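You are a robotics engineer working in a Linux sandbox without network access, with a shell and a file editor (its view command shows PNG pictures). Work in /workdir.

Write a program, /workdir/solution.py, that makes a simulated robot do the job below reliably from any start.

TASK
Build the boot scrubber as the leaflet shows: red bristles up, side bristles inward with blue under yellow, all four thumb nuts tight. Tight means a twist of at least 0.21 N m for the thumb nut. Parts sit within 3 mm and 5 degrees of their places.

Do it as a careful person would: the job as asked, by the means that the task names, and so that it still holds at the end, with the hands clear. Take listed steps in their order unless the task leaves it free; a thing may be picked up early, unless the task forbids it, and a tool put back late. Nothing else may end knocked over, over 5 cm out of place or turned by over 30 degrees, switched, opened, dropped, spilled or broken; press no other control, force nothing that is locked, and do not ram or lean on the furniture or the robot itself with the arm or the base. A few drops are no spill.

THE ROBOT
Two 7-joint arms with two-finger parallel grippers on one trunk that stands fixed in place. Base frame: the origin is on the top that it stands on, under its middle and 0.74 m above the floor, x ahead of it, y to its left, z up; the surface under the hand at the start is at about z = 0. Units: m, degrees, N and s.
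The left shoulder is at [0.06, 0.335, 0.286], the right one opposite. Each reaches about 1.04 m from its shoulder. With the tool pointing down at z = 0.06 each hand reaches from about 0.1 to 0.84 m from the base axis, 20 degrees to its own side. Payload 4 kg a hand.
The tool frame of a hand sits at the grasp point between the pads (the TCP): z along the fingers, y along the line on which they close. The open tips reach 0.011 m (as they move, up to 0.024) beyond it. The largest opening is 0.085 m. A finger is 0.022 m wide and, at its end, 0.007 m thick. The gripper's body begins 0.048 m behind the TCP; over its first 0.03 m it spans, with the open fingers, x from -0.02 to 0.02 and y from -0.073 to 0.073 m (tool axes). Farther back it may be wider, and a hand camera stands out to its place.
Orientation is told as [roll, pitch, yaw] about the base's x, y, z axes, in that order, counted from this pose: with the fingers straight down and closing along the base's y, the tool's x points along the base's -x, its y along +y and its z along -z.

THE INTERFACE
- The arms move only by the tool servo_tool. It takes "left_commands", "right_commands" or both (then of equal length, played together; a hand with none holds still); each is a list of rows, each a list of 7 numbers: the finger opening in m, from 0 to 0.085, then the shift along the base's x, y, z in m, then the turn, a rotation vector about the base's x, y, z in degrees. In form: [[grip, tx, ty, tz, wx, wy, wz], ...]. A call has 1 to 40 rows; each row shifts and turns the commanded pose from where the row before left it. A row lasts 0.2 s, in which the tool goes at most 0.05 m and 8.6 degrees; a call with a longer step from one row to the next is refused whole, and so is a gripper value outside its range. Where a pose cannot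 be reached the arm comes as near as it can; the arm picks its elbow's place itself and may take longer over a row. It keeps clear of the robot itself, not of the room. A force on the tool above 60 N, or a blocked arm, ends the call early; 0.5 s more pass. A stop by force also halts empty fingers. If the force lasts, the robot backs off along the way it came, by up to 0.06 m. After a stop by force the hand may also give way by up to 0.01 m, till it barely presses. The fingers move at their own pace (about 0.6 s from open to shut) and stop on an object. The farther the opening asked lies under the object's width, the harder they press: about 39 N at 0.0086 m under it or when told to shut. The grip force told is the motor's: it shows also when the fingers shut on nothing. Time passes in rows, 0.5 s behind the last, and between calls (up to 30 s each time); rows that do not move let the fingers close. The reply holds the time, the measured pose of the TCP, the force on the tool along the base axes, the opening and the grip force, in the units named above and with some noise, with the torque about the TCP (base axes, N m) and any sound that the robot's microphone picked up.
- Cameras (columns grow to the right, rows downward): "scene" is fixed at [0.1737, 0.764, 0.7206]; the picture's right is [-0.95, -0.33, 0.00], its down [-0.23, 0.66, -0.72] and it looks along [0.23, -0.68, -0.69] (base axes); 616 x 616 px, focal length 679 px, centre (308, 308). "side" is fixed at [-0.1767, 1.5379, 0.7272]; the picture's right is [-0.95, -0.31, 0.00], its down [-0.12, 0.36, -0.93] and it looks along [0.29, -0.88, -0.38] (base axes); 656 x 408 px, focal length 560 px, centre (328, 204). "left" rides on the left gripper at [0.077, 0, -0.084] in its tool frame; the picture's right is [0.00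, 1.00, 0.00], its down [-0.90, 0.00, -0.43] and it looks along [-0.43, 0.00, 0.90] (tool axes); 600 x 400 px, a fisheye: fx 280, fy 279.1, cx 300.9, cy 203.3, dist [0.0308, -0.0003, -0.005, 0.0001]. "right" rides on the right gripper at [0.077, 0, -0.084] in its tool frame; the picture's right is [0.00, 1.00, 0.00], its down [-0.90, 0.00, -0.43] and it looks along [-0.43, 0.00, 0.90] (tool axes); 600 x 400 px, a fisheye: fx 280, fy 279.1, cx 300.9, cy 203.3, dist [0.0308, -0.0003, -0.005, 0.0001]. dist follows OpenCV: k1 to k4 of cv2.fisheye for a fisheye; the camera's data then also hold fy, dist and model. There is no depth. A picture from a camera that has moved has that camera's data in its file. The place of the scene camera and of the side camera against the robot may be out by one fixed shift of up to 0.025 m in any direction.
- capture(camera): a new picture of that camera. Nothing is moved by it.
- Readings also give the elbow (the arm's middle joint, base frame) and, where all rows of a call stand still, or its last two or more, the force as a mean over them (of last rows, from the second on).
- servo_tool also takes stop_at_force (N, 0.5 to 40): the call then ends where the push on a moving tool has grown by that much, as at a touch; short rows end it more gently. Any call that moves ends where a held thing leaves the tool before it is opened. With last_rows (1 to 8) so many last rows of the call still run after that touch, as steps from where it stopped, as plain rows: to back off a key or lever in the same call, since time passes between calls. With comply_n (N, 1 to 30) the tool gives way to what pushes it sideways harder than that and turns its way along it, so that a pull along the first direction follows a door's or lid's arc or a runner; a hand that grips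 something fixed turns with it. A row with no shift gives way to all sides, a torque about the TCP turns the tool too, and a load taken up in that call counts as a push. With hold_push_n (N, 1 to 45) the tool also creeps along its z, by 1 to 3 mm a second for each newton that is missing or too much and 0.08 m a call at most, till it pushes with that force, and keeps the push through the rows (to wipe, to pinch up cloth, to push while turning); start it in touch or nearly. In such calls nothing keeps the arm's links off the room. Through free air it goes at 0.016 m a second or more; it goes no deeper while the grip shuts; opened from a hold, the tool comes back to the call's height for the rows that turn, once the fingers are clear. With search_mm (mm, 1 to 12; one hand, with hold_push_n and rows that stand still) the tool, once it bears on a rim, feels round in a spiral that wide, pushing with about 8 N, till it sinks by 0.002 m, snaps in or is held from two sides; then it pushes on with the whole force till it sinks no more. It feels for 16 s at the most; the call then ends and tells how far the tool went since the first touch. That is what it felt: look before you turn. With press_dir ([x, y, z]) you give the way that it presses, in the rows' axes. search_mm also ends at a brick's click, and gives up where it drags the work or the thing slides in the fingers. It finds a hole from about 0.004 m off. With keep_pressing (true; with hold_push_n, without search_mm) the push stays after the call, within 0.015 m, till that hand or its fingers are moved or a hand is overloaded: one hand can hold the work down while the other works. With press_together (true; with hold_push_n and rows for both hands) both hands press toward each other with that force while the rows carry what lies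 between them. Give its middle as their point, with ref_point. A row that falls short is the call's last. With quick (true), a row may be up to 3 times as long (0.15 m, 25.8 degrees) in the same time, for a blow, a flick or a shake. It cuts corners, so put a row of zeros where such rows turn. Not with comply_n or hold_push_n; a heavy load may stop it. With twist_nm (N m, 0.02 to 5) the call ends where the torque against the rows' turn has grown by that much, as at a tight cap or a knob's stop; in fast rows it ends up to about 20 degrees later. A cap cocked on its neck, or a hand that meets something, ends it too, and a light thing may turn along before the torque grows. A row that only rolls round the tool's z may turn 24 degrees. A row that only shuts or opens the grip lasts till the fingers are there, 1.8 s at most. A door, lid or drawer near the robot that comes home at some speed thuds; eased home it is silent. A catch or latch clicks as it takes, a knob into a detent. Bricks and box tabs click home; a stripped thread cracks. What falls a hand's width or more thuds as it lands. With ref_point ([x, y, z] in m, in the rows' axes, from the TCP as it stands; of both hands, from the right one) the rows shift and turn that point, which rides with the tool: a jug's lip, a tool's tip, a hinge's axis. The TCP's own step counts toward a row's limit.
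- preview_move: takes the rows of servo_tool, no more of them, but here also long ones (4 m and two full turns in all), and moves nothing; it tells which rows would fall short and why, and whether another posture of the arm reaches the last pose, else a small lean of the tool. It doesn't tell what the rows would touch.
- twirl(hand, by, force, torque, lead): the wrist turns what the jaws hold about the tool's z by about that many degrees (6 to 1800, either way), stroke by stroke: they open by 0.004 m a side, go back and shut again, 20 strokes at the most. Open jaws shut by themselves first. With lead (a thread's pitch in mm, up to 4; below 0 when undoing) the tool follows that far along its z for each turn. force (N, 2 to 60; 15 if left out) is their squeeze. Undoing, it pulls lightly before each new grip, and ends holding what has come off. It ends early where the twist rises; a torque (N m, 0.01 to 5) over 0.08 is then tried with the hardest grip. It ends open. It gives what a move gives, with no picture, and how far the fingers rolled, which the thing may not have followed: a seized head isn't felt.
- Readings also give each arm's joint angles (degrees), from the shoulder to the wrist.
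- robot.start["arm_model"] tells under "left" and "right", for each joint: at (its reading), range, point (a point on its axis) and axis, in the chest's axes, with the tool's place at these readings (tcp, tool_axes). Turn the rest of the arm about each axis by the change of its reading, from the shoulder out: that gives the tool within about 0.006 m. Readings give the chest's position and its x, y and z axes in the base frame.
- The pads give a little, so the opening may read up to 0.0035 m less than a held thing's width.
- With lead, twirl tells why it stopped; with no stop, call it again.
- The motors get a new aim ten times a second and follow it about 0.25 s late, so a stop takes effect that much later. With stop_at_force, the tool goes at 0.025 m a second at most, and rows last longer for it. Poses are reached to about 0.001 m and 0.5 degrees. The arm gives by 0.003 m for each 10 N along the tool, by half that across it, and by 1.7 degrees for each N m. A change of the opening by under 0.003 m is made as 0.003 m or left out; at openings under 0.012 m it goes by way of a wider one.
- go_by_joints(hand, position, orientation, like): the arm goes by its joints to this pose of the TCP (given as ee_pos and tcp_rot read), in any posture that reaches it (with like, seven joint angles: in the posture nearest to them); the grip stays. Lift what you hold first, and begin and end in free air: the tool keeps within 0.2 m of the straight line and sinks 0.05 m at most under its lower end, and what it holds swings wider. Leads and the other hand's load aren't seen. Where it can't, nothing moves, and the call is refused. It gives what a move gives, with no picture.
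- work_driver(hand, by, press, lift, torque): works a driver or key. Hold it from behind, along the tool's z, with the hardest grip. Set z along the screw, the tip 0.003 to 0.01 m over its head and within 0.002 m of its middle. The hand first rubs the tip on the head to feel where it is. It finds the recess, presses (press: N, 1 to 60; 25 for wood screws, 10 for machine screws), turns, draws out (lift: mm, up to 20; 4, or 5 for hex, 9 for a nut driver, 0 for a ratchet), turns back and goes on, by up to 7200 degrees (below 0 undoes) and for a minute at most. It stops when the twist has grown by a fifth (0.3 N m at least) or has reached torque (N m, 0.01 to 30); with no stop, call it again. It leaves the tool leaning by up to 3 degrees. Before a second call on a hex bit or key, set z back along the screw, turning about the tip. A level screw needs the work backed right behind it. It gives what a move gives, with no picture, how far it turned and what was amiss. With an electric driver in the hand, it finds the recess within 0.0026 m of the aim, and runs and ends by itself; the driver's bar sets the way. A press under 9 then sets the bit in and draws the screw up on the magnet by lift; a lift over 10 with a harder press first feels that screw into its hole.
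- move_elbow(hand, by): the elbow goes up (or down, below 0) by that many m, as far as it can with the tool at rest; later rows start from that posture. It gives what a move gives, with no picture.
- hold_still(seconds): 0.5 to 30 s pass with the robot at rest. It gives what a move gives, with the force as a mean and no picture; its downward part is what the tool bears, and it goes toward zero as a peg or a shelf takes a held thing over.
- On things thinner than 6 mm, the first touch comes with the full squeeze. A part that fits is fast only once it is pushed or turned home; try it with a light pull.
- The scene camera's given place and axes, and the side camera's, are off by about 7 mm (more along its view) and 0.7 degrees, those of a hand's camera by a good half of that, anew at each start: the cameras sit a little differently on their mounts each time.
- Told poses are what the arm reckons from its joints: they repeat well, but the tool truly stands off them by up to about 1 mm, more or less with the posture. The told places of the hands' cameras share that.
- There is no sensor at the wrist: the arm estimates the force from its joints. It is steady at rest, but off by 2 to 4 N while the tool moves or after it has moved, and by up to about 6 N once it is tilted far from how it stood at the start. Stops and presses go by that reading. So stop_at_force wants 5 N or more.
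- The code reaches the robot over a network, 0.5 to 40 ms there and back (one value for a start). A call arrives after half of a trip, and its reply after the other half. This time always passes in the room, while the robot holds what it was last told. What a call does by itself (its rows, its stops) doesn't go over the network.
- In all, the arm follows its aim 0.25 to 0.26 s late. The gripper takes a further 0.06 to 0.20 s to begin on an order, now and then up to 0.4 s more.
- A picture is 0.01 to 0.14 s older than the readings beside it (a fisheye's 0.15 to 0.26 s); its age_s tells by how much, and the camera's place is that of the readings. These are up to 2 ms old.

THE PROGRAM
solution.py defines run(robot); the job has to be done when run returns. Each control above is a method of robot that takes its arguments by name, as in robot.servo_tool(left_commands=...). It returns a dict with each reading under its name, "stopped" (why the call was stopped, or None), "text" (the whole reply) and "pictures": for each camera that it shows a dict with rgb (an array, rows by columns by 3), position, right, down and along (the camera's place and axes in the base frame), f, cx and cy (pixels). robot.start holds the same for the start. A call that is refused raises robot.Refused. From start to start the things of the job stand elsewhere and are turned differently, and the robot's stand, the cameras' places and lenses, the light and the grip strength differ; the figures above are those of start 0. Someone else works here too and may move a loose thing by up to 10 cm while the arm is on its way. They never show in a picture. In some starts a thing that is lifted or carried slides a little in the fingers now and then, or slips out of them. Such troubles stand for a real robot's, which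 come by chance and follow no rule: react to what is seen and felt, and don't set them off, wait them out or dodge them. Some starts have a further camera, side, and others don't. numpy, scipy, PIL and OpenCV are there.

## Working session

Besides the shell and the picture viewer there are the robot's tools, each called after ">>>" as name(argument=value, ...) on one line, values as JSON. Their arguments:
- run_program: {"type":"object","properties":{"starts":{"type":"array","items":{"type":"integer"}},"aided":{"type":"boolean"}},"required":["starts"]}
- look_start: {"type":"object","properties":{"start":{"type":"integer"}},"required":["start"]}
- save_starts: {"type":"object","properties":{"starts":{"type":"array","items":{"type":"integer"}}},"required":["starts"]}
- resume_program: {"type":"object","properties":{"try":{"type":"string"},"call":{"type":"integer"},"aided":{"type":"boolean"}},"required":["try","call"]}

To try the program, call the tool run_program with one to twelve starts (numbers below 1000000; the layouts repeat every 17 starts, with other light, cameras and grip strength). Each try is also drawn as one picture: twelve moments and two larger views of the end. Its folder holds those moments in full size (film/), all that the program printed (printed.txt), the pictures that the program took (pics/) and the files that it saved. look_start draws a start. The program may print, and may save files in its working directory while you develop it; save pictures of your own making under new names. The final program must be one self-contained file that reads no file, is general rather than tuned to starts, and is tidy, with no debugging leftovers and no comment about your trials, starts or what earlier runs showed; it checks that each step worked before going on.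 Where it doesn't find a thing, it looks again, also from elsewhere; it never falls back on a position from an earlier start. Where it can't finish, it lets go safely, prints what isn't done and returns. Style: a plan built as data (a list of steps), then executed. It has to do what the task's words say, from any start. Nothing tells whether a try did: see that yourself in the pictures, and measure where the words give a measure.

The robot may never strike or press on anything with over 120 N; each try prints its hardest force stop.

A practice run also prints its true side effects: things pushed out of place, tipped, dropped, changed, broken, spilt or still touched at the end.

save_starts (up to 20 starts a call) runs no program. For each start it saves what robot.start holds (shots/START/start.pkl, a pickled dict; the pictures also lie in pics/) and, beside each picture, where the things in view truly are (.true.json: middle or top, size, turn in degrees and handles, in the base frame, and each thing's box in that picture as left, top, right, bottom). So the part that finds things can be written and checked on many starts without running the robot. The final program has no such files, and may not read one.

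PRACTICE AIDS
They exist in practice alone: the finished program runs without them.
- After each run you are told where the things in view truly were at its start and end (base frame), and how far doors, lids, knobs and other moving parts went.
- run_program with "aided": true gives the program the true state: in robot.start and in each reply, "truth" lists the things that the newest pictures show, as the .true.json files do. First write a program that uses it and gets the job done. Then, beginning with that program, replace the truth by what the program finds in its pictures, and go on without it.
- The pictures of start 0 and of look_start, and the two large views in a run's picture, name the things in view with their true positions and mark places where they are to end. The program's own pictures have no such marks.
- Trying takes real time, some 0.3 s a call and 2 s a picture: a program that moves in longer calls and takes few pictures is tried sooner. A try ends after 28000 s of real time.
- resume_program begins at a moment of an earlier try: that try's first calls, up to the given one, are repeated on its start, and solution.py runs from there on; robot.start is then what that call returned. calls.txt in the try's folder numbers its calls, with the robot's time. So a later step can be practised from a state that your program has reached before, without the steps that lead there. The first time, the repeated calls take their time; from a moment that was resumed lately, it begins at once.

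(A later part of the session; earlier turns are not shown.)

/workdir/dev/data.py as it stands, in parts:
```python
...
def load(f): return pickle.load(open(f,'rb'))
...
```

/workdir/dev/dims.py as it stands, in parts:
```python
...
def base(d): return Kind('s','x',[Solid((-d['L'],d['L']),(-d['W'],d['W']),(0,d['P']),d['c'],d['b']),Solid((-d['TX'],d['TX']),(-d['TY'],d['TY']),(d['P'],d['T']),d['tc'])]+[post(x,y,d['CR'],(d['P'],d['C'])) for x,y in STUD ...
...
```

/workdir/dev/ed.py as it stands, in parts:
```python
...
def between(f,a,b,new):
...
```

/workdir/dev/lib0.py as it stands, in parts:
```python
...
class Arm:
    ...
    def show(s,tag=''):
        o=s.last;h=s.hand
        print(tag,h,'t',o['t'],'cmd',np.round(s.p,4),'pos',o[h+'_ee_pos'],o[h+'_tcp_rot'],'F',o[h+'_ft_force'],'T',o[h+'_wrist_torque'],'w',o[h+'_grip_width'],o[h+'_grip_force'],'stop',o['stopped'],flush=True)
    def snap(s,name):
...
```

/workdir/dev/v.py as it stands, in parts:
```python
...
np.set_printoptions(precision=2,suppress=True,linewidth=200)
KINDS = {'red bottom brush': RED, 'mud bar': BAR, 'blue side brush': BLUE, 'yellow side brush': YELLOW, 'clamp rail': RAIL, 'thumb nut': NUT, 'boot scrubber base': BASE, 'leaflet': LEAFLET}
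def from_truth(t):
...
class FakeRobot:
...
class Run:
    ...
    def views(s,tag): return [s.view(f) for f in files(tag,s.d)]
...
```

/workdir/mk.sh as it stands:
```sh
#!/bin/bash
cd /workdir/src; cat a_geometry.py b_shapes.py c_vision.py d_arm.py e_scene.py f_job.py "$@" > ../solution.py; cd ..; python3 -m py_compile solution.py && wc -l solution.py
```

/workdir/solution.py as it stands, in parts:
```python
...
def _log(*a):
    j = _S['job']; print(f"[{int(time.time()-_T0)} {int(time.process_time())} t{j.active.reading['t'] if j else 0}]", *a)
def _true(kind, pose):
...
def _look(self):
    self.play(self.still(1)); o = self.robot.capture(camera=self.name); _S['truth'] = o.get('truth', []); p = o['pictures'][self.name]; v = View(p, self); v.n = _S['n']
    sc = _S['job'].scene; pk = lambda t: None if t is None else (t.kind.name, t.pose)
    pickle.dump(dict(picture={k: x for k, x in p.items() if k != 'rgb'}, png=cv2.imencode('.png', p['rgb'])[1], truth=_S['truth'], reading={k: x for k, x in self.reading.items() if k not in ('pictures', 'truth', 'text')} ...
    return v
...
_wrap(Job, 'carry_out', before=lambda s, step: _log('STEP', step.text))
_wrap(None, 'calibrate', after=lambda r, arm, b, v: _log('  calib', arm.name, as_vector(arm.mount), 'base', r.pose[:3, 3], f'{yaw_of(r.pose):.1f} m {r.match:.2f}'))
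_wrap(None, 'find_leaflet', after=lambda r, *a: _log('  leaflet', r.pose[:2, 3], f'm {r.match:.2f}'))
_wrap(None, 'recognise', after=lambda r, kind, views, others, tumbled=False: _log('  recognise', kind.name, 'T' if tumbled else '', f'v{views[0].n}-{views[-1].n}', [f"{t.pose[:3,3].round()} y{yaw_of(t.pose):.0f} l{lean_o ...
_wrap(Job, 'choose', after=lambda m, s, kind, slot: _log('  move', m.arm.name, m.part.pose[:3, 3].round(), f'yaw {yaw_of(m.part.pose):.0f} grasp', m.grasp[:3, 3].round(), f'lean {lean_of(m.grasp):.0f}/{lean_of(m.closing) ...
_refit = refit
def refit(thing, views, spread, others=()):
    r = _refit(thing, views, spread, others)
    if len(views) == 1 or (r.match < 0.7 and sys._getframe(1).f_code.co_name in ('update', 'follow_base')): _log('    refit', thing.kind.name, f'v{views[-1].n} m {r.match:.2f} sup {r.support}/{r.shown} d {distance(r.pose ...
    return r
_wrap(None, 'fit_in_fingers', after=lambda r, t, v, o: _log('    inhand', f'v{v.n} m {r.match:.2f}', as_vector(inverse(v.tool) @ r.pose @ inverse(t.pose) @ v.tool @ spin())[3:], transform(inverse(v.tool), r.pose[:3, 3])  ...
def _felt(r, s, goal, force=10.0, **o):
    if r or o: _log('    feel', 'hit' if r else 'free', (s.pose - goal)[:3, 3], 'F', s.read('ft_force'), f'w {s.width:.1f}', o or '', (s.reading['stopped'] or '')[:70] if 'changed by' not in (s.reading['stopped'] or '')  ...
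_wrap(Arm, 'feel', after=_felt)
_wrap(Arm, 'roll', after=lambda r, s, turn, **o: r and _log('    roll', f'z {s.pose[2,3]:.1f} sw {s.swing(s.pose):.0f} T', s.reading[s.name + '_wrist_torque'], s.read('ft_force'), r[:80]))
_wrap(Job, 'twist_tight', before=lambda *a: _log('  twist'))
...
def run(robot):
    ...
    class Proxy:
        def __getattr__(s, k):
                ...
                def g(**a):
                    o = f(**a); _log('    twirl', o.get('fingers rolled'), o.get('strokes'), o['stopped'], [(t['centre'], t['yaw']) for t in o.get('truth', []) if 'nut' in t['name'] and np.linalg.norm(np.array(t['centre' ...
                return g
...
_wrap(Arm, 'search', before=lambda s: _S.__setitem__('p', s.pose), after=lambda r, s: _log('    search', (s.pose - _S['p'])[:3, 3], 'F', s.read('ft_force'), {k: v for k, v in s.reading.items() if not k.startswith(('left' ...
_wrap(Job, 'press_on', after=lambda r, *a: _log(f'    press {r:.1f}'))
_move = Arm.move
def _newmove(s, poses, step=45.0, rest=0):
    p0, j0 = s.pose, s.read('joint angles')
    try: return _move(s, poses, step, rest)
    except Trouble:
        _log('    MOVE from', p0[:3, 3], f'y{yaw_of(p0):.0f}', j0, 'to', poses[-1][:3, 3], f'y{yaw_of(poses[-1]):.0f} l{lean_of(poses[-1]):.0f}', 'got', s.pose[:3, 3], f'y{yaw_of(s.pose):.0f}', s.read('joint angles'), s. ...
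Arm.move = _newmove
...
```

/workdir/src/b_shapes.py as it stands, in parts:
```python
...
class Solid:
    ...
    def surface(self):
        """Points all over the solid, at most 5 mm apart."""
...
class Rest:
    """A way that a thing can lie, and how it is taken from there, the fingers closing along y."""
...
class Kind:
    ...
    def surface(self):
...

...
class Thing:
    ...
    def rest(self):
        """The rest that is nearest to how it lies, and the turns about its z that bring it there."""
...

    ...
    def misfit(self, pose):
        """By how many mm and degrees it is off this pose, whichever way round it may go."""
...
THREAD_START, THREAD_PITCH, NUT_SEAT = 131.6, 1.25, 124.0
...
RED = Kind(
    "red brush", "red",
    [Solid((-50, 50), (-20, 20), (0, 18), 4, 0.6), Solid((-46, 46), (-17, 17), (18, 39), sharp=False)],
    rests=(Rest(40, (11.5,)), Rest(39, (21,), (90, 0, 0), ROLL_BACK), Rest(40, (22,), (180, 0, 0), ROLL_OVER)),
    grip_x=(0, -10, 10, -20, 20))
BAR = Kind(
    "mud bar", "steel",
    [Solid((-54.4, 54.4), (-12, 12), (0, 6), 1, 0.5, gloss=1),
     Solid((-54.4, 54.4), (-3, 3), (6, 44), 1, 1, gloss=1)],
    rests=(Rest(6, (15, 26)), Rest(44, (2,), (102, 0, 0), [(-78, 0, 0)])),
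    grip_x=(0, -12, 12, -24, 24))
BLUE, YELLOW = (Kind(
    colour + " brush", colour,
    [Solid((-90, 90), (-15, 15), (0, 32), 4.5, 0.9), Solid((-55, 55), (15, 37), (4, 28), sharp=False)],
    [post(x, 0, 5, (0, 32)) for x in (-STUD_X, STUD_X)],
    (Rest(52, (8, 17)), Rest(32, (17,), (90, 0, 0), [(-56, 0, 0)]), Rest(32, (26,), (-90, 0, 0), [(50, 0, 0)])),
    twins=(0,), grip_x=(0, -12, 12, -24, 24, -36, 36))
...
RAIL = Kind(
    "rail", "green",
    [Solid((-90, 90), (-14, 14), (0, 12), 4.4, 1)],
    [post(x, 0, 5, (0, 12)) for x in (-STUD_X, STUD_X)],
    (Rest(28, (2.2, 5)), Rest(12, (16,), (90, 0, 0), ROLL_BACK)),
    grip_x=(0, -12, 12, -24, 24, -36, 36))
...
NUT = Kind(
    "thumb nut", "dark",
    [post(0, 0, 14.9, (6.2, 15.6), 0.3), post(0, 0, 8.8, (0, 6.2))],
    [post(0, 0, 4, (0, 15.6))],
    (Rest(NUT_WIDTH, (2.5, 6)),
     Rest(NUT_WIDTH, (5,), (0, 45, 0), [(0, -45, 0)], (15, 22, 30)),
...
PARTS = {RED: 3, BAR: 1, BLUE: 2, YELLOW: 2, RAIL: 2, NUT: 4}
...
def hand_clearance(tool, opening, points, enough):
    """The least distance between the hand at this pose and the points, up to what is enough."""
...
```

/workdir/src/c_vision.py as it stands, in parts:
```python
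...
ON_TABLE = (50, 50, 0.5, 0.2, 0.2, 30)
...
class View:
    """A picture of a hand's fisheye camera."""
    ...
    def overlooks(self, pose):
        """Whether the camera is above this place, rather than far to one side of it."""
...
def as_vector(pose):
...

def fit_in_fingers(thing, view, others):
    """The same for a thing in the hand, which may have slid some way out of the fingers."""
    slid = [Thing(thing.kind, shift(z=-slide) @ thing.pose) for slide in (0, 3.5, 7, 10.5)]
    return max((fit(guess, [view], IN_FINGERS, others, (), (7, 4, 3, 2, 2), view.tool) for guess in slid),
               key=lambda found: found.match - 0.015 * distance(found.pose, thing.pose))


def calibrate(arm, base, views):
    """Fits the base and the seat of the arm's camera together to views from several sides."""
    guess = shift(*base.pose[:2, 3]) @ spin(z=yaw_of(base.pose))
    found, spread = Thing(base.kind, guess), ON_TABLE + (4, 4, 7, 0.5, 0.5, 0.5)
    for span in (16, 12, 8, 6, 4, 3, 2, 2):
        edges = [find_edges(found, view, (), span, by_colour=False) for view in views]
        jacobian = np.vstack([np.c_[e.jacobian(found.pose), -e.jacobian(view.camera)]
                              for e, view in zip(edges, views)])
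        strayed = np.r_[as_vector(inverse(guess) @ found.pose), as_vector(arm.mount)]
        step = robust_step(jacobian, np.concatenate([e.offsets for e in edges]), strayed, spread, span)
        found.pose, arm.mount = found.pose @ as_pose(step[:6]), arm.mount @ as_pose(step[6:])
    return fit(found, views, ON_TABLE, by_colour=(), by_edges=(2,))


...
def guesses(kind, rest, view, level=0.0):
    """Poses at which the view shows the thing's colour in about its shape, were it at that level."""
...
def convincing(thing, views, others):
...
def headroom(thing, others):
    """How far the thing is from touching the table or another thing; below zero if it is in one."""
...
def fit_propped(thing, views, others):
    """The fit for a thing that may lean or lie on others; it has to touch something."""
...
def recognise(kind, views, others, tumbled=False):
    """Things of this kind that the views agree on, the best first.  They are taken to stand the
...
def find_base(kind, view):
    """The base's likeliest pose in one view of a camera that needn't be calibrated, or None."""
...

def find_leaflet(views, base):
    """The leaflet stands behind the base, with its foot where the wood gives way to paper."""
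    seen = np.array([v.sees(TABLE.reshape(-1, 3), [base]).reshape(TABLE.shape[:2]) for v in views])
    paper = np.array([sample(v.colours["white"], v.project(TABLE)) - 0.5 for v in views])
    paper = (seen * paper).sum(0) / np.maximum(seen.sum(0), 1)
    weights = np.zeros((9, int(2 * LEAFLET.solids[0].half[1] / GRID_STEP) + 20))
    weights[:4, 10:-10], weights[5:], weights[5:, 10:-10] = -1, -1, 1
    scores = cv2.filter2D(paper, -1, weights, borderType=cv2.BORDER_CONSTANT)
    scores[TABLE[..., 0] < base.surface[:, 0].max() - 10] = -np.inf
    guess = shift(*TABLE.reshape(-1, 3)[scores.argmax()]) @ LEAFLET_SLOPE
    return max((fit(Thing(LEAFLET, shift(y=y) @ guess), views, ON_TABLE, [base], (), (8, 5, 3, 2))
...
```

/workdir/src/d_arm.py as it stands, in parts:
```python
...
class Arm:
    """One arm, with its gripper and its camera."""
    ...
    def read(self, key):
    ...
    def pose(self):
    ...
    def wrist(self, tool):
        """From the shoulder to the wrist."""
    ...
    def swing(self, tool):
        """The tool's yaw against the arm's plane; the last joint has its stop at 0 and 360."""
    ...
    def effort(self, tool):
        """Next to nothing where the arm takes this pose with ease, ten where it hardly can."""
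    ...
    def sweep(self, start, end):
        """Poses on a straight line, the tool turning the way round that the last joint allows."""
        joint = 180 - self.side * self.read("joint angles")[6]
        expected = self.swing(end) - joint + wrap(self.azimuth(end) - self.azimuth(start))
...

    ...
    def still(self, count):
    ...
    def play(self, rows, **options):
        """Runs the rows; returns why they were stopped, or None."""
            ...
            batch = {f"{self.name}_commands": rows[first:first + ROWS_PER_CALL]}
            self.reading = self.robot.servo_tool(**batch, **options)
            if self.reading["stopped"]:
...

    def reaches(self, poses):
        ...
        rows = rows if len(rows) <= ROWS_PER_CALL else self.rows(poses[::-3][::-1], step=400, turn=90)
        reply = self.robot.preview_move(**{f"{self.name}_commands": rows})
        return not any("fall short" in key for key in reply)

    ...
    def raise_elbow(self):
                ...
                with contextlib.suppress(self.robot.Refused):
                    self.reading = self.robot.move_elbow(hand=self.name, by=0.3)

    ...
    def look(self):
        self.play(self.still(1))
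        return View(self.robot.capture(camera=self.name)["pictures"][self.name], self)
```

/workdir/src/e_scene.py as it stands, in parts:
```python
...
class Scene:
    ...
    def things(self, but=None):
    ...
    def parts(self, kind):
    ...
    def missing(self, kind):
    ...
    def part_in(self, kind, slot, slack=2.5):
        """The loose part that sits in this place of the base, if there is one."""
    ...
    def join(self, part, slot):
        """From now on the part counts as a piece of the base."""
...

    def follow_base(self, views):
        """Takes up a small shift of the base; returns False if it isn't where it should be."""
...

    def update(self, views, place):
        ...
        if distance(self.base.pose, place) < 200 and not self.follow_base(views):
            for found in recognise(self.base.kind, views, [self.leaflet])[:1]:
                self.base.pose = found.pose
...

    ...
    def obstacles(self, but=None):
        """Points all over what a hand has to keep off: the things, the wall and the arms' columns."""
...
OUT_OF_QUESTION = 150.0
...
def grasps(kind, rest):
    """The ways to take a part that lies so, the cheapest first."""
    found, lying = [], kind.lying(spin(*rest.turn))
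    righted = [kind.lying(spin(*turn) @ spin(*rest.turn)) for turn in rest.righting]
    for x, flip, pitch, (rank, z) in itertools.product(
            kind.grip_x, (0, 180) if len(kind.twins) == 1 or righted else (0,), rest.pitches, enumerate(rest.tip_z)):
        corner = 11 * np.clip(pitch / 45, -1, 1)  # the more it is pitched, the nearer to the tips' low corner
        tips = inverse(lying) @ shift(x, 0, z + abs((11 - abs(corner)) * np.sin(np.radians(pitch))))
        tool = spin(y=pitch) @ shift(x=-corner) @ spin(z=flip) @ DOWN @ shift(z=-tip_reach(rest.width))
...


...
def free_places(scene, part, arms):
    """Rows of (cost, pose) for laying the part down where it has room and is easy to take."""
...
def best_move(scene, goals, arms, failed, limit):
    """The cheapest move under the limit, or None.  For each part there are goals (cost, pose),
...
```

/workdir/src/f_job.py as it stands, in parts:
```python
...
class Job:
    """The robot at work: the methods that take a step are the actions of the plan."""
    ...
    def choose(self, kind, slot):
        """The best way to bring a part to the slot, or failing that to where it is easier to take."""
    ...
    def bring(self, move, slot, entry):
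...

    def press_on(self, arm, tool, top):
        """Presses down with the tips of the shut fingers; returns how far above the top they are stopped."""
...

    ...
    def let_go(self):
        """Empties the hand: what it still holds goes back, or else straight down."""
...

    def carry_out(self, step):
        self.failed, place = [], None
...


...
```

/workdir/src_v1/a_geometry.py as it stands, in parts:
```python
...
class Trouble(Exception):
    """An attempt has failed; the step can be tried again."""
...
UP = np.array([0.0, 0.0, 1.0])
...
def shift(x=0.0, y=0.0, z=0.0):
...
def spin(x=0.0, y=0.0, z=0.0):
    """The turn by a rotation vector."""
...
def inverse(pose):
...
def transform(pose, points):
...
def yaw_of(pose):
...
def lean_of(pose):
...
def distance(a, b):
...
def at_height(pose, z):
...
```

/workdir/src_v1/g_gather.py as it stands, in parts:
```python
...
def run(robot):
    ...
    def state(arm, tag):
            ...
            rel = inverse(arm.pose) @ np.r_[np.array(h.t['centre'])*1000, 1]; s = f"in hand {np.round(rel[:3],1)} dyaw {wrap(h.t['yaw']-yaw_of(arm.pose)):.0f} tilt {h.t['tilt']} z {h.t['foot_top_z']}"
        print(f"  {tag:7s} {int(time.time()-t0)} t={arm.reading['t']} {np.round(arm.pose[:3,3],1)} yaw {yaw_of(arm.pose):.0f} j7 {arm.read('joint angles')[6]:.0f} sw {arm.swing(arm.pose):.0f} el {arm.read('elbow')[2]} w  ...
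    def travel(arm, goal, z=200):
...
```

```bash
cd /workdir && python3 - <<'EOF'
from dev.ed import *
sub('b_shapes.py',"Rest(44, (2,), (102, 0, 0), [(-78, 0, 0)])","Rest(6, (16.5,), (102, 0, 0), [(-62, 0, 0)])")
between('e_scene.py',"    found, lying = [], kind.lying(spin(*rest.turn))","    for x, flip, pitch",'''    square = spin(90 * round(rest.turn[0] / 90), rest.turn[1])  # the pads lie flat on its faces
    found, lying = [], kind.lying(square)
    righted = [kind.lying(spin(*turn) @ square) for turn in rest.righting]
    _, across, heights = transform(lying, kind.surface).T
    across = across[heights > rest.tip_z[0]]
    y = (across.min() + across.max()) / 2
''')
sub('e_scene.py',"tips = inverse(lying) @ shift(x, 0, z +","tips = inverse(lying) @ shift(x, y, z +")
EOF
python3 -m dev.s2 | grep -A1 'mud bar'
cat > src/z_dev.py <<'EOF'


# ---- development logging
import sys, time, pickle
_T0 = time.time(); _S = {'n': 0, 'truth': [], 'job': None, 'joined': []}
np.set_printoptions(precision=1, suppress=True, linewidth=200)
_KINDS = {'red bottom brush': RED, 'mud bar': BAR, 'blue side brush': BLUE, 'yellow side brush': YELLOW, 'clamp rail': RAIL, 'thumb nut': NUT}
def _log(*a):
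    j = _S['job']; print(f"[{int(time.time()-_T0)} {int(time.process_time())} t{j.active.reading['t'] if j else 0}]", *a)
def _centre(kind, pose): return transform(pose, (kind.surface.min(0) + kind.surface.max(0)) / 2)
def _true(kind, pose):
    T = [t for t in _S['truth'] if _KINDS.get(t['name']) is kind]
    if not T: return ''
    c = _centre(kind, pose)
    t = min(T, key=lambda t: np.linalg.norm(np.array(t['centre'])*1000 - c))
    return f"err {c - np.array(t['centre'])*1000} tilt {np.degrees(np.arccos(np.clip(pose[2,2],-1,1))):.0f}/{t['tilt']}"
def _unknown(kind):
    sc = _S['job'].scene; known = [_centre(kind, t.pose) for t in sc.parts(kind)] + [_centre(kind, sc.base.pose @ s) for n, s in _S['joined'] if n == kind.name]
    return [(t['centre'], t['yaw'], t['tilt']) for t in _S['truth'] if _KINDS.get(t['name']) is kind and all(np.linalg.norm(np.array(t['centre'])*1000 - c) > 14 for c in known)]
def _wrap(cls, name, after=None, before=None):
    old = getattr(cls, name) if cls else globals()[name]
    def new(*a, **k):
        if before: before(*a, **k)
        r = old(*a, **k)
        if after: after(r, *a, **k)
        return r
    setattr(cls, name, new) if cls else globals().__setitem__(name, new)
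    return new
def _look(self):
    self.play(self.still(1)); o = self.robot.capture(camera=self.name); _S['truth'] = o.get('truth', []); p = o['pictures'][self.name]; v = View(p, self); v.n = _S['n']
    sc = _S['job'].scene; pk = lambda t: None if t is None else (t.kind.name, t.pose)
    pickle.dump(dict(picture={k: x for k, x in p.items() if k != 'rgb'}, png=cv2.imencode('.png', p['rgb'])[1], truth=_S['truth'], reading={k: x for k, x in self.reading.items() if k not in ('pictures', 'truth', 'text')}, hand=self.name, mount=self.mount, base=pk(sc.base), leaflet=pk(sc.leaflet), loose=[pk(t) for t in sc.loose], load=pk(self.load), joined=_S['joined'][:], spots=sc.spots), open(f"v{_S['n']:03d}.pkl", 'wb')); _S['n'] += 1
    return v
Arm.look = _look
_wrap(Scene, 'join', before=lambda s, part, slot: (_S['joined'].append((part.kind.name, slot)), _log('  joined', part.kind.name, np.array(part.misfit(s.base.pose @ slot)), _true(part.kind, s.base.pose @ slot))))
_wrap(Job, 'carry_out', before=lambda s, step: _log('STEP', step.text))
_wrap(None, 'calibrate', after=lambda r, arm, b, v: _log('  calib', arm.name, as_vector(arm.mount), 'base', r.pose[:3, 3], f'{yaw_of(r.pose):.1f} m {r.match:.2f}'))
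_wrap(None, 'find_leaflet', after=lambda r, *a: _log('  leaflet', r.pose[:2, 3], f'm {r.match:.2f}'))
_wrap(None, 'recognise', after=lambda r, kind, views, others, tumbled=False: _log('  recognise', kind.name, 'T' if tumbled else '', f'v{views[0].n}-{views[-1].n}', [f"{t.pose[:3,3].round()} m{t.match:.2f}" + (' ' + _true(kind, t.pose) if tumbled else '') for t in r], *(['TRUE', _unknown(kind)] if tumbled and kind in PARTS else [])))
_wrap(Job, 'choose', after=lambda m, s, kind, slot: _log('  move', m.arm.name, m.part.pose[:3, 3].round(), f'yaw {yaw_of(m.part.pose):.0f} rest', m.part.rest()[0].turn, 'grasp', m.grasp.held[:3, 3].round(), f'lean {lean_of(m.part.pose @ m.closing):.0f}/{lean_of(m.goal @ m.grasp.held):.0f} op {m.opening:.0f} goal', m.goal[:3, 3].round(), 'eff %.1f %.1f' % (m.arm.effort(m.part.pose @ m.closing), m.arm.effort(m.goal @ m.grasp.held)), 'room %.1f %.1f' % (hand_clearance(m.part.pose @ m.closing, m.opening, s.scene.obstacles(m.part), 20), hand_clearance(m.goal @ m.grasp.held, m.grasp.width + 10, s.scene.obstacles(m.part), 20))))
_refit = refit
def refit(thing, views, spread, others=()):
    r = _refit(thing, views, spread, others)
    if len(views) == 1 or (r.match < 0.7 and sys._getframe(1).f_code.co_name in ('update', 'follow_base')): _log('    refit', thing.kind.name, f'v{views[-1].n} m {r.match:.2f} sup {r.support}/{r.shown} d {distance(r.pose, thing.pose):.1f}', _true(r.kind, r.pose))
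    return r
_wrap(None, 'fit_in_fingers', after=lambda r, t, v, o: _log('    inhand', f'v{v.n} m {r.match:.2f}', as_vector(inverse(v.tool) @ r.pose @ inverse(t.pose) @ v.tool @ spin())[3:], transform(inverse(v.tool), r.pose[:3, 3]) - transform(inverse(v.tool), t.pose[:3, 3]), _true(r.kind, r.pose)))
def _felt(r, s, goal, force=10.0, **o):
    if r or o: _log('    feel', 'hit' if r else 'free', (s.pose - goal)[:3, 3], 'F', s.read('ft_force'), f'w {s.width:.1f}', o or '', (s.reading['stopped'] or '')[:70] if 'changed by' not in (s.reading['stopped'] or '') else '')
_wrap(Arm, 'feel', after=_felt)
_wrap(Arm, 'take', after=lambda r, s, w: r or _log(f'    take {w} got {s.width:.1f}'))
_wrap(Arm, 'roll', after=lambda r, s, turn, **o: r and _log('    roll', f'z {s.pose[2,3]:.1f} sw {s.swing(s.pose):.0f} T', s.reading[s.name + '_wrist_torque'], s.read('ft_force'), r[:80]))
_wrap(Arm, 'search', before=lambda s: _S.__setitem__('p', s.pose), after=lambda r, s: _log('    search', (s.pose - _S['p'])[:3, 3], 'F', s.read('ft_force'), (s.reading['stopped'] or '')[30:80]))
_wrap(Job, 'press_on', after=lambda r, *a: _log(f'    press {r:.1f}'))
_wrap(Arm, 'reaches', after=lambda r, s, P: r or _log('    UNREACHABLE', s.name, 'from', s.pose[:3, 3], s.read('joint angles'), 'to', P[-1][:3, 3], f'y{yaw_of(P[-1]):.0f} l{lean_of(P[-1]):.0f} axis', P[-1][:3, 2] * 10, f'sw {s.swing(P[-1]):.0f} span {np.linalg.norm(s.wrist(P[-1])):.0f}', _S.get('preview')))
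_move = Arm.move
def _newmove(s, poses, step=45.0, rest=0):
    p0, j0 = s.pose, s.read('joint angles')
    try: return _move(s, poses, step, rest)
    except Trouble:
        _log('    MOVE from', p0[:3, 3], f'y{yaw_of(p0):.0f}', j0, 'to', poses[-1][:3, 3], f'y{yaw_of(poses[-1]):.0f} l{lean_of(poses[-1]):.0f}', 'got', s.pose[:3, 3], f'y{yaw_of(s.pose):.0f}', s.read('joint angles'), s.read('elbow') * 1000, s.read('ft_force')); raise
Arm.move = _newmove
_run = run
def run(robot):
    sys.stdout = open('log.txt', 'w', buffering=1)
    init = Job.__init__
    def new(s, robot): init(s, robot); _S['job'] = s
    Job.__init__ = new
    class Proxy:
        def __getattr__(s, k):
            f = getattr(robot, k)
            if k not in ('twirl', 'move_elbow', 'servo_tool', 'preview_move'): return f
            def g(**a):
                o = f(**a)
                if k == 'twirl': _log('    twirl', o.get('fingers rolled'), o.get('strokes'), o['stopped'], [(t['centre'], t['yaw']) for t in o.get('truth', []) if 'nut' in t['name'] and np.linalg.norm(np.array(t['centre']) - o[a['hand'] + '_ee_pos']) < .05])
                if k == 'preview_move': _S['preview'] = o['text'][:260].replace('\n', ' | ')
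                for key in o:
                    if 'sound' in key or 'heard' in key: _log('    SOUND', key, o[key])
                return o
            return g
    try: _run(Proxy())
    except Exception:
        import traceback; traceback.print_exc(file=sys.stdout)
    _log('END')
EOF
cat > src/y_drop.py <<'EOF'

_rng = np.random.default_rng()
_D = {'due': False}
_P = {RED: .5, BAR: .7, BLUE: .4, YELLOW: .4, RAIL: .4, NUT: .5}
_carry_out = Job.carry_out
def _new_carry_out(s, step):
    if step.action is Job.retighten: return
    _D['due'] = step.kind in _P and _rng.random() < _P[step.kind]
    try: return _carry_out(s, step)
    except Impasse as e:
        if step.kind not in (RED, BAR, NUT, RAIL) : raise
        print('GAVE UP', step.text, e)
        with contextlib.suppress(Trouble, s.robot.Refused): s.let_go()
        if s.scene.missing(step.kind): s.scene.unfitted[step.kind] -= 1
        if step.kind is RAIL: raise
Job.carry_out = _new_carry_out
_move2 = Arm.move
def _dropping(s, poses, step=45.0, rest=0):
    if _D['due'] and s.load and len(poses) > 3:
        _D['due'] = False
        rows = s.rows(poses, step); k = int(_rng.integers(0, len(rows) - 1)); s.grip = s.width + 12
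        s.play(rows[:k] + [[s.grip / 1000] + r[1:] for r in rows[k:k + 3]] + s.still(2))
        _log('    DROP', s.load.kind.name, f'row {k}/{len(rows)}', s.pose[:3, 3])
        raise Trouble('dropped on purpose')
    return _move2(s, poses, step, rest)
Arm.move = _dropping
def _no_screw(s, step):
    scene, start = s.scene, at_height(step.slot, THREAD_START)
    nut = scene.part_in(NUT, at_height(step.slot, (THREAD_START + NUT_SEAT) / 2), slack=6)
    if not nut:
        s.bring(s.choose(NUT, start), start, step.entry); nut = scene.loose[-1]
    s.active.look(); scene.join(nut, start)
Job.screw_on = _no_screw
EOF
./mk.sh z_dev.py y_drop.py
cat > dev/s3.py <<'EOF'
from dev.w import *
import sys
# tumbled recognition on ordinary survey views: must give the upright answer
for run in sys.argv[1:]:
    V=[lv(run,n) for n in (12,13,14)]; sc=lv(run,15).scene
    for k in PARTS:
        ps=[p for p in sc.parts(k) if p.pose[1,3]>100]
        if not ps: continue
        p=ps[0]; t=time.time(); r=recognise(k,V,sc.things(but=p),True)
        print(run,k.name,p.pose[:2,3].round(),[(f.pose[:3,3].round(),f.rest()[0].turn,'%.2f'%f.match) for f in r],'%.1fs'%(time.time()-t))
EOF
python3 -m dev.s3 013_start22 013_start25
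```

```text
mud bar (0, 0, 0) bbox [-54.4 -12.    0. ] [54.4 12.  44. ] n 350 twins 2
mud bar (102, 0, 0) bbox [-54.4  -23.08   0.  ] [54.4  23.08 24.72] n 350 twins 1
    cost 12.3 pick lean 12 low 14.7 ['put lean 62 low 2.0 partlow 12.3 parttilt 28']
1513 solution.py
013_start22 red brush [503. 231.] [(array([503., 231.,   0.]), (0, 0, 0), '0.97')] 24.0s
013_start22 blue brush [281. 230.] [(array([281., 230.,  -0.]), (0, 0, 0), '1.00')] 17.2s
013_start22 yellow brush [227. 312.] [(array([227., 312.,  -0.]), (0, 0, 0), '0.99')] 9.4s
013_start22 rail [271. 383.] [(array([271., 383.,  -0.]), (0, 0, 0), '0.94')] 19.3s
013_start22 thumb nut [568. 364.] [(array([568., 364.,  -0.]), (0, 0, 0), '0.92'), (array([210.,  95.,  24.]), (0, 45, 0), '0.71')] 52.8s
013_start25 red brush [388. 239.] [(array([388., 239.,   0.]), (0, 0, 0), '0.88')] 29.2s
013_start25 blue brush [244. 230.] [(array([244., 230.,   0.]), (0, 0, 0), '0.99')] 15.8s
013_start25 yellow brush [225. 352.] [(array([225., 352.,   0.]), (0, 0, 0), '0.99')] 8.1s
013_start25 rail [355. 421.] [(array([355., 421.,   0.]), (0, 0, 0), '0.96')] 19.3s
013_start25 thumb nut [382. 358.] [(array([382., 358.,   0.]), (0, 0, 0), '0.93')] 31.1s
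```

```bash
cd /workdir && ls src runs | tail -32 && sed -n '/^def convincing/,/^def find_base/p' src/c_vision.py && sed -n '/    def update/,/    def obstacles/p' src/e_scene.py
```

```text
010_start14
010_start15
010_start4
010_start5
010_start6
010_start7
010_start8
010_start9
011_start10
012_start17
012_start21
013_start22
013_start23
013_start24
013_start25
013_start26
013_start27
013_start28
013_start29

src:
a_geometry.py
b_shapes.py
c_vision.py
d_arm.py
e_scene.py
f_job.py
g_gather.py
x_elbow.py
y_drop.py
y_offset.py
z_dev.py
def convincing(thing, views, others):
    return (thing.support >= 2 and thing.match > 0.55 and thing.surface[:, 2].min() > -4
            and not any(map(thing.overlaps, others)) and contrast(thing, views, others) > 0.3)


def headroom(thing, others):
    """How far the thing is from touching the table or another thing; below zero if it is in one."""
    return min([thing.surface[:, 2].min()] + [other.gap(thing.surface).min() for other in others])


def fit_propped(thing, views, others):
    """The fit for a thing that may lean or lie on others; it has to touch something."""
    thing = refit(thing, views, ANY_WAY, others)
    for _ in range(3):
        gap = headroom(thing, others)
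        if abs(gap) < 1.5 or thing.match < 0.4:
            break
        thing = fit(Thing(thing.kind, shift(z=-gap) @ thing.pose), views, PROPPED, others, (), (4, 3, 2, 2))
    thing.match -= 0.1 + 0.02 * abs(headroom(thing, others))
    return thing


def recognise(kind, views, others, tumbled=False):
    """Things of this kind that the views agree on, the best first.  They are taken to stand the
    right way up on the table, or else to have tumbled and to lie anyhow, also on other things."""
    ways = itertools.product((0, 10, 45, 80, 115), kind.rests) if tumbled else [(0, kind.rests[0])]
    found = []
    for level, rest in ways:
        tried = []
        for guess in (guess for view in views for guess in guesses(kind, rest, view, level)):
            thing, near = Thing(kind, guess), [view for view in views if view.overlooks(guess)]
            if len(near) < 2 or any(max(thing.misfit(pose)) < 8 for pose in tried) or headroom(thing, others) > 25:
                continue
            thing = fit_propped(thing, near, others) if level else refit(thing, near, ON_TABLE, others)
            tried.append(guess)
            if convincing(thing, near, others):
                tried.append(thing.pose)
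                found.append(thing)
    found.sort(key=by_match, reverse=True)
    return [thing for n, thing in enumerate(found) if not any(map(thing.overlaps, found[:n]))]


def find_base(kind, view):
    def update(self, views, place):
        """Checks the things near this place against the views, and adds those that were missing."""
        if distance(self.base.pose, place) < 200 and not self.follow_base(views):
            for found in recognise(self.base.kind, views, [self.leaflet])[:1]:
                self.base.pose = found.pose
        for part in [part for part in self.loose if np.hypot(*(part.pose - place)[:2, 3]) < 150]:
            others = self.things(but=part)
            found = refit(part, views, ON_TABLE, others)
            if found.match > 0.7 and convincing(found, views, others):
                part.pose = found.pose
            elif found.shown >= 2:
                self.loose.remove(part)
        self.add_missing(views, tumbled=True)

    def add_missing(self, views, tumbled):
        for kind in PARTS:
            if self.missing(kind):
                self.loose += recognise(kind, views, self.things(), tumbled)[:self.missing(kind)]

    def obstacles(self, but=None):
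```

```bash
cd /workdir && python3 - <<'EOF'
from dev.ed import *
between('c_vision.py','def recognise(','def find_base(','''def recognise(kind, views, others, tumbled=False, wanted=1):
    """As many things of this kind as are wanted and the views agree on.  They are taken to stand the
    right way up on the table, or else to have tumbled and to lie anyhow, also on other things."""
    found = []
    for level in (0, 10, 45, 80, 115) if tumbled else (0,):
        for rest in kind.rests if tumbled else kind.rests[:1]:
            tried = []
            for guess in (guess for view in views for guess in guesses(kind, rest, view, level)):
                thing, near = Thing(kind, guess), [view for view in views if view.overlooks(guess)]
                if len(near) < 2 or any(max(thing.misfit(pose)) < 8 for pose in tried) or headroom(thing, others) > 25:
                    continue
                thing = fit_propped(thing, near, others) if level else refit(thing, near, ON_TABLE, others)
                tried.append(guess)
                if convincing(thing, near, others):
                    tried.append(thing.pose)
                    found.append(thing)
        found.sort(key=by_match, reverse=True)
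        found = [thing for n, thing in enumerate(found) if not any(map(thing.overlaps, found[:n]))]
        if sum(thing.match > 0.85 for thing in found) >= wanted:
            break
    return found[:wanted]


''')
sub('e_scene.py',"recognise(kind, views, self.things(), tumbled)[:self.missing(kind)]","recognise(kind, views, self.things(), tumbled, self.missing(kind))")
sub('e_scene.py',"[self.leaflet])[:1]:","[self.leaflet]):")
sub('z_dev.py',"lambda r, kind, views, others, tumbled=False:","lambda r, kind, views, others, tumbled=False, wanted=1:")
EOF
./mk.sh z_dev.py y_drop.py
cat > dev/s4.py <<'EOF'
from dev.w import *
import sys
# planner on tumbled parts
for run in sys.argv[1:]:
    v=lv(run,15); sc=v.scene; sc.spots=[p.pose[:2,3] for p in sc.loose]
    arms={Arm(FakeRobot(v.d['reading']),h):0 for h in ('left','right')}
    for k in (RED,BAR,BLUE,RAIL,NUT):
        for r in k.rests[1:]:
            p=sc.parts(k)[0]; old=p.pose; p.pose=shift(*old[:2,3])@spin(z=yaw_of(old))@k.lying(spin(*r.turn))
            t=time.time(); m=best_move(sc,{p:free_places(sc,p,list(arms))},arms,[],OUT_OF_QUESTION)
            print(run,k.name,r.turn,old[:2,3].round(),'%.1fs'%(time.time()-t), m and (m.arm.name,m.goal[:3,3].round(),'lean %.0f/%.0f'%(lean_of(p.pose@m.closing),lean_of(m.goal@m.grasp.held)),(m.goal@m.grasp.held)[:3,2],'eff %.1f'%m.arm.effort(m.goal@m.grasp.held)))
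            p.pose=old
EOF
python3 -m dev.s4 013_start22 013_start25
```

```text
1516 solution.py
013_start22 red brush (90, 0, 0) [503. 231.] 0.4s ('left', array([485., 348.,  13.]), 'lean 0/50', array([ 0.  ,  0.77, -0.64]), 'eff 5.3')
013_start22 red brush (180, 0, 0) [503. 231.] 0.4s ('left', array([485., 345.,  38.]), 'lean 0/50', array([ 0.  ,  0.77, -0.64]), 'eff 5.3')
013_start22 mud bar (102, 0, 0) [ 499. -180.] 0.7s ('right', array([ 491., -223.,   19.]), 'lean 14/62', array([ 0.14, -0.87, -0.46]), 'eff 8.5')
013_start22 blue brush (90, 0, 0) [281. 230.] 1.1s ('right', array([365., 271.,  13.]), 'lean 0/56', array([ 0.83, -0.  , -0.56]), 'eff 7.5')
013_start22 blue brush (-90, 0, 0) [281. 230.] 7.0s None
013_start22 rail (90, 0, 0) [ 241. -320.] 1.9s ('right', array([ 363., -219.,   11.]), 'lean 15/52', array([-0.74,  0.26, -0.62]), 'eff 7.4')
013_start22 thumb nut (0, 45, 0) [ 482. -278.] 0.1s ('right', array([ 482., -278.,    3.]), 'lean 15/30', array([ 0.  ,  0.5 , -0.87]), 'eff 4.0')
013_start22 thumb nut (0, 90, 0) [ 482. -278.] 0.2s ('right', array([ 482., -280.,    6.]), 'lean 32/50', array([ 0.  ,  0.77, -0.64]), 'eff 6.1')
013_start22 thumb nut (0, 180, 0) [ 482. -278.] 0.4s ('right', array([ 482., -289.,   15.]), 'lean 50/40', array([ 0.  ,  0.64, -0.77]), 'eff 4.7')
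013_start25 red brush (90, 0, 0) [388. 239.] 3.3s ('left', array([341., 293.,  13.]), 'lean 0/50', array([ 0.  , -0.77, -0.64]), 'eff 5.4')
013_start25 red brush (180, 0, 0) [388. 239.] 5.9s ('left', array([341., 268.,  38.]), 'lean 8/50', array([-0.14,  0.76, -0.64]), 'eff 5.5')
013_start25 mud bar (102, 0, 0) [ 435. -112.] 3.0s ('right', array([436., 105.,  18.]), 'lean 12/62', array([ 0.  ,  0.88, -0.47]), 'eff 6.4')
013_start25 blue brush (90, 0, 0) [ 201. -152.] 0.5s ('left', array([ 320., -181.,   13.]), 'lean 0/56', array([ 0.83, -0.  , -0.56]), 'eff 6.1')
013_start25 blue brush (-90, 0, 0) [ 201. -152.] 17.2s None
013_start25 rail (90, 0, 0) [ 222. -317.] 3.7s ('right', array([ 415., -287.,   11.]), 'lean 15/52', array([-0.74,  0.26, -0.62]), 'eff 8.7')
013_start25 thumb nut (0, 45, 0) [382. 358.] 0.1s ('left', array([436., 111.,   0.]), 'lean 30/15', array([ 0.26,  0.  , -0.97]), 'eff 1.9')
013_start25 thumb nut (0, 90, 0) [382. 358.] 0.1s ('left', array([436., 113.,   5.]), 'lean 40/40', array([-0.  , -0.64, -0.77]), 'eff 4.9')
013_start25 thumb nut (0, 180, 0) [382. 358.] 0.4s ('left', array([436., 122.,  15.]), 'lean 50/40', array([-0.  , -0.64, -0.77]), 'eff 4.9')
```

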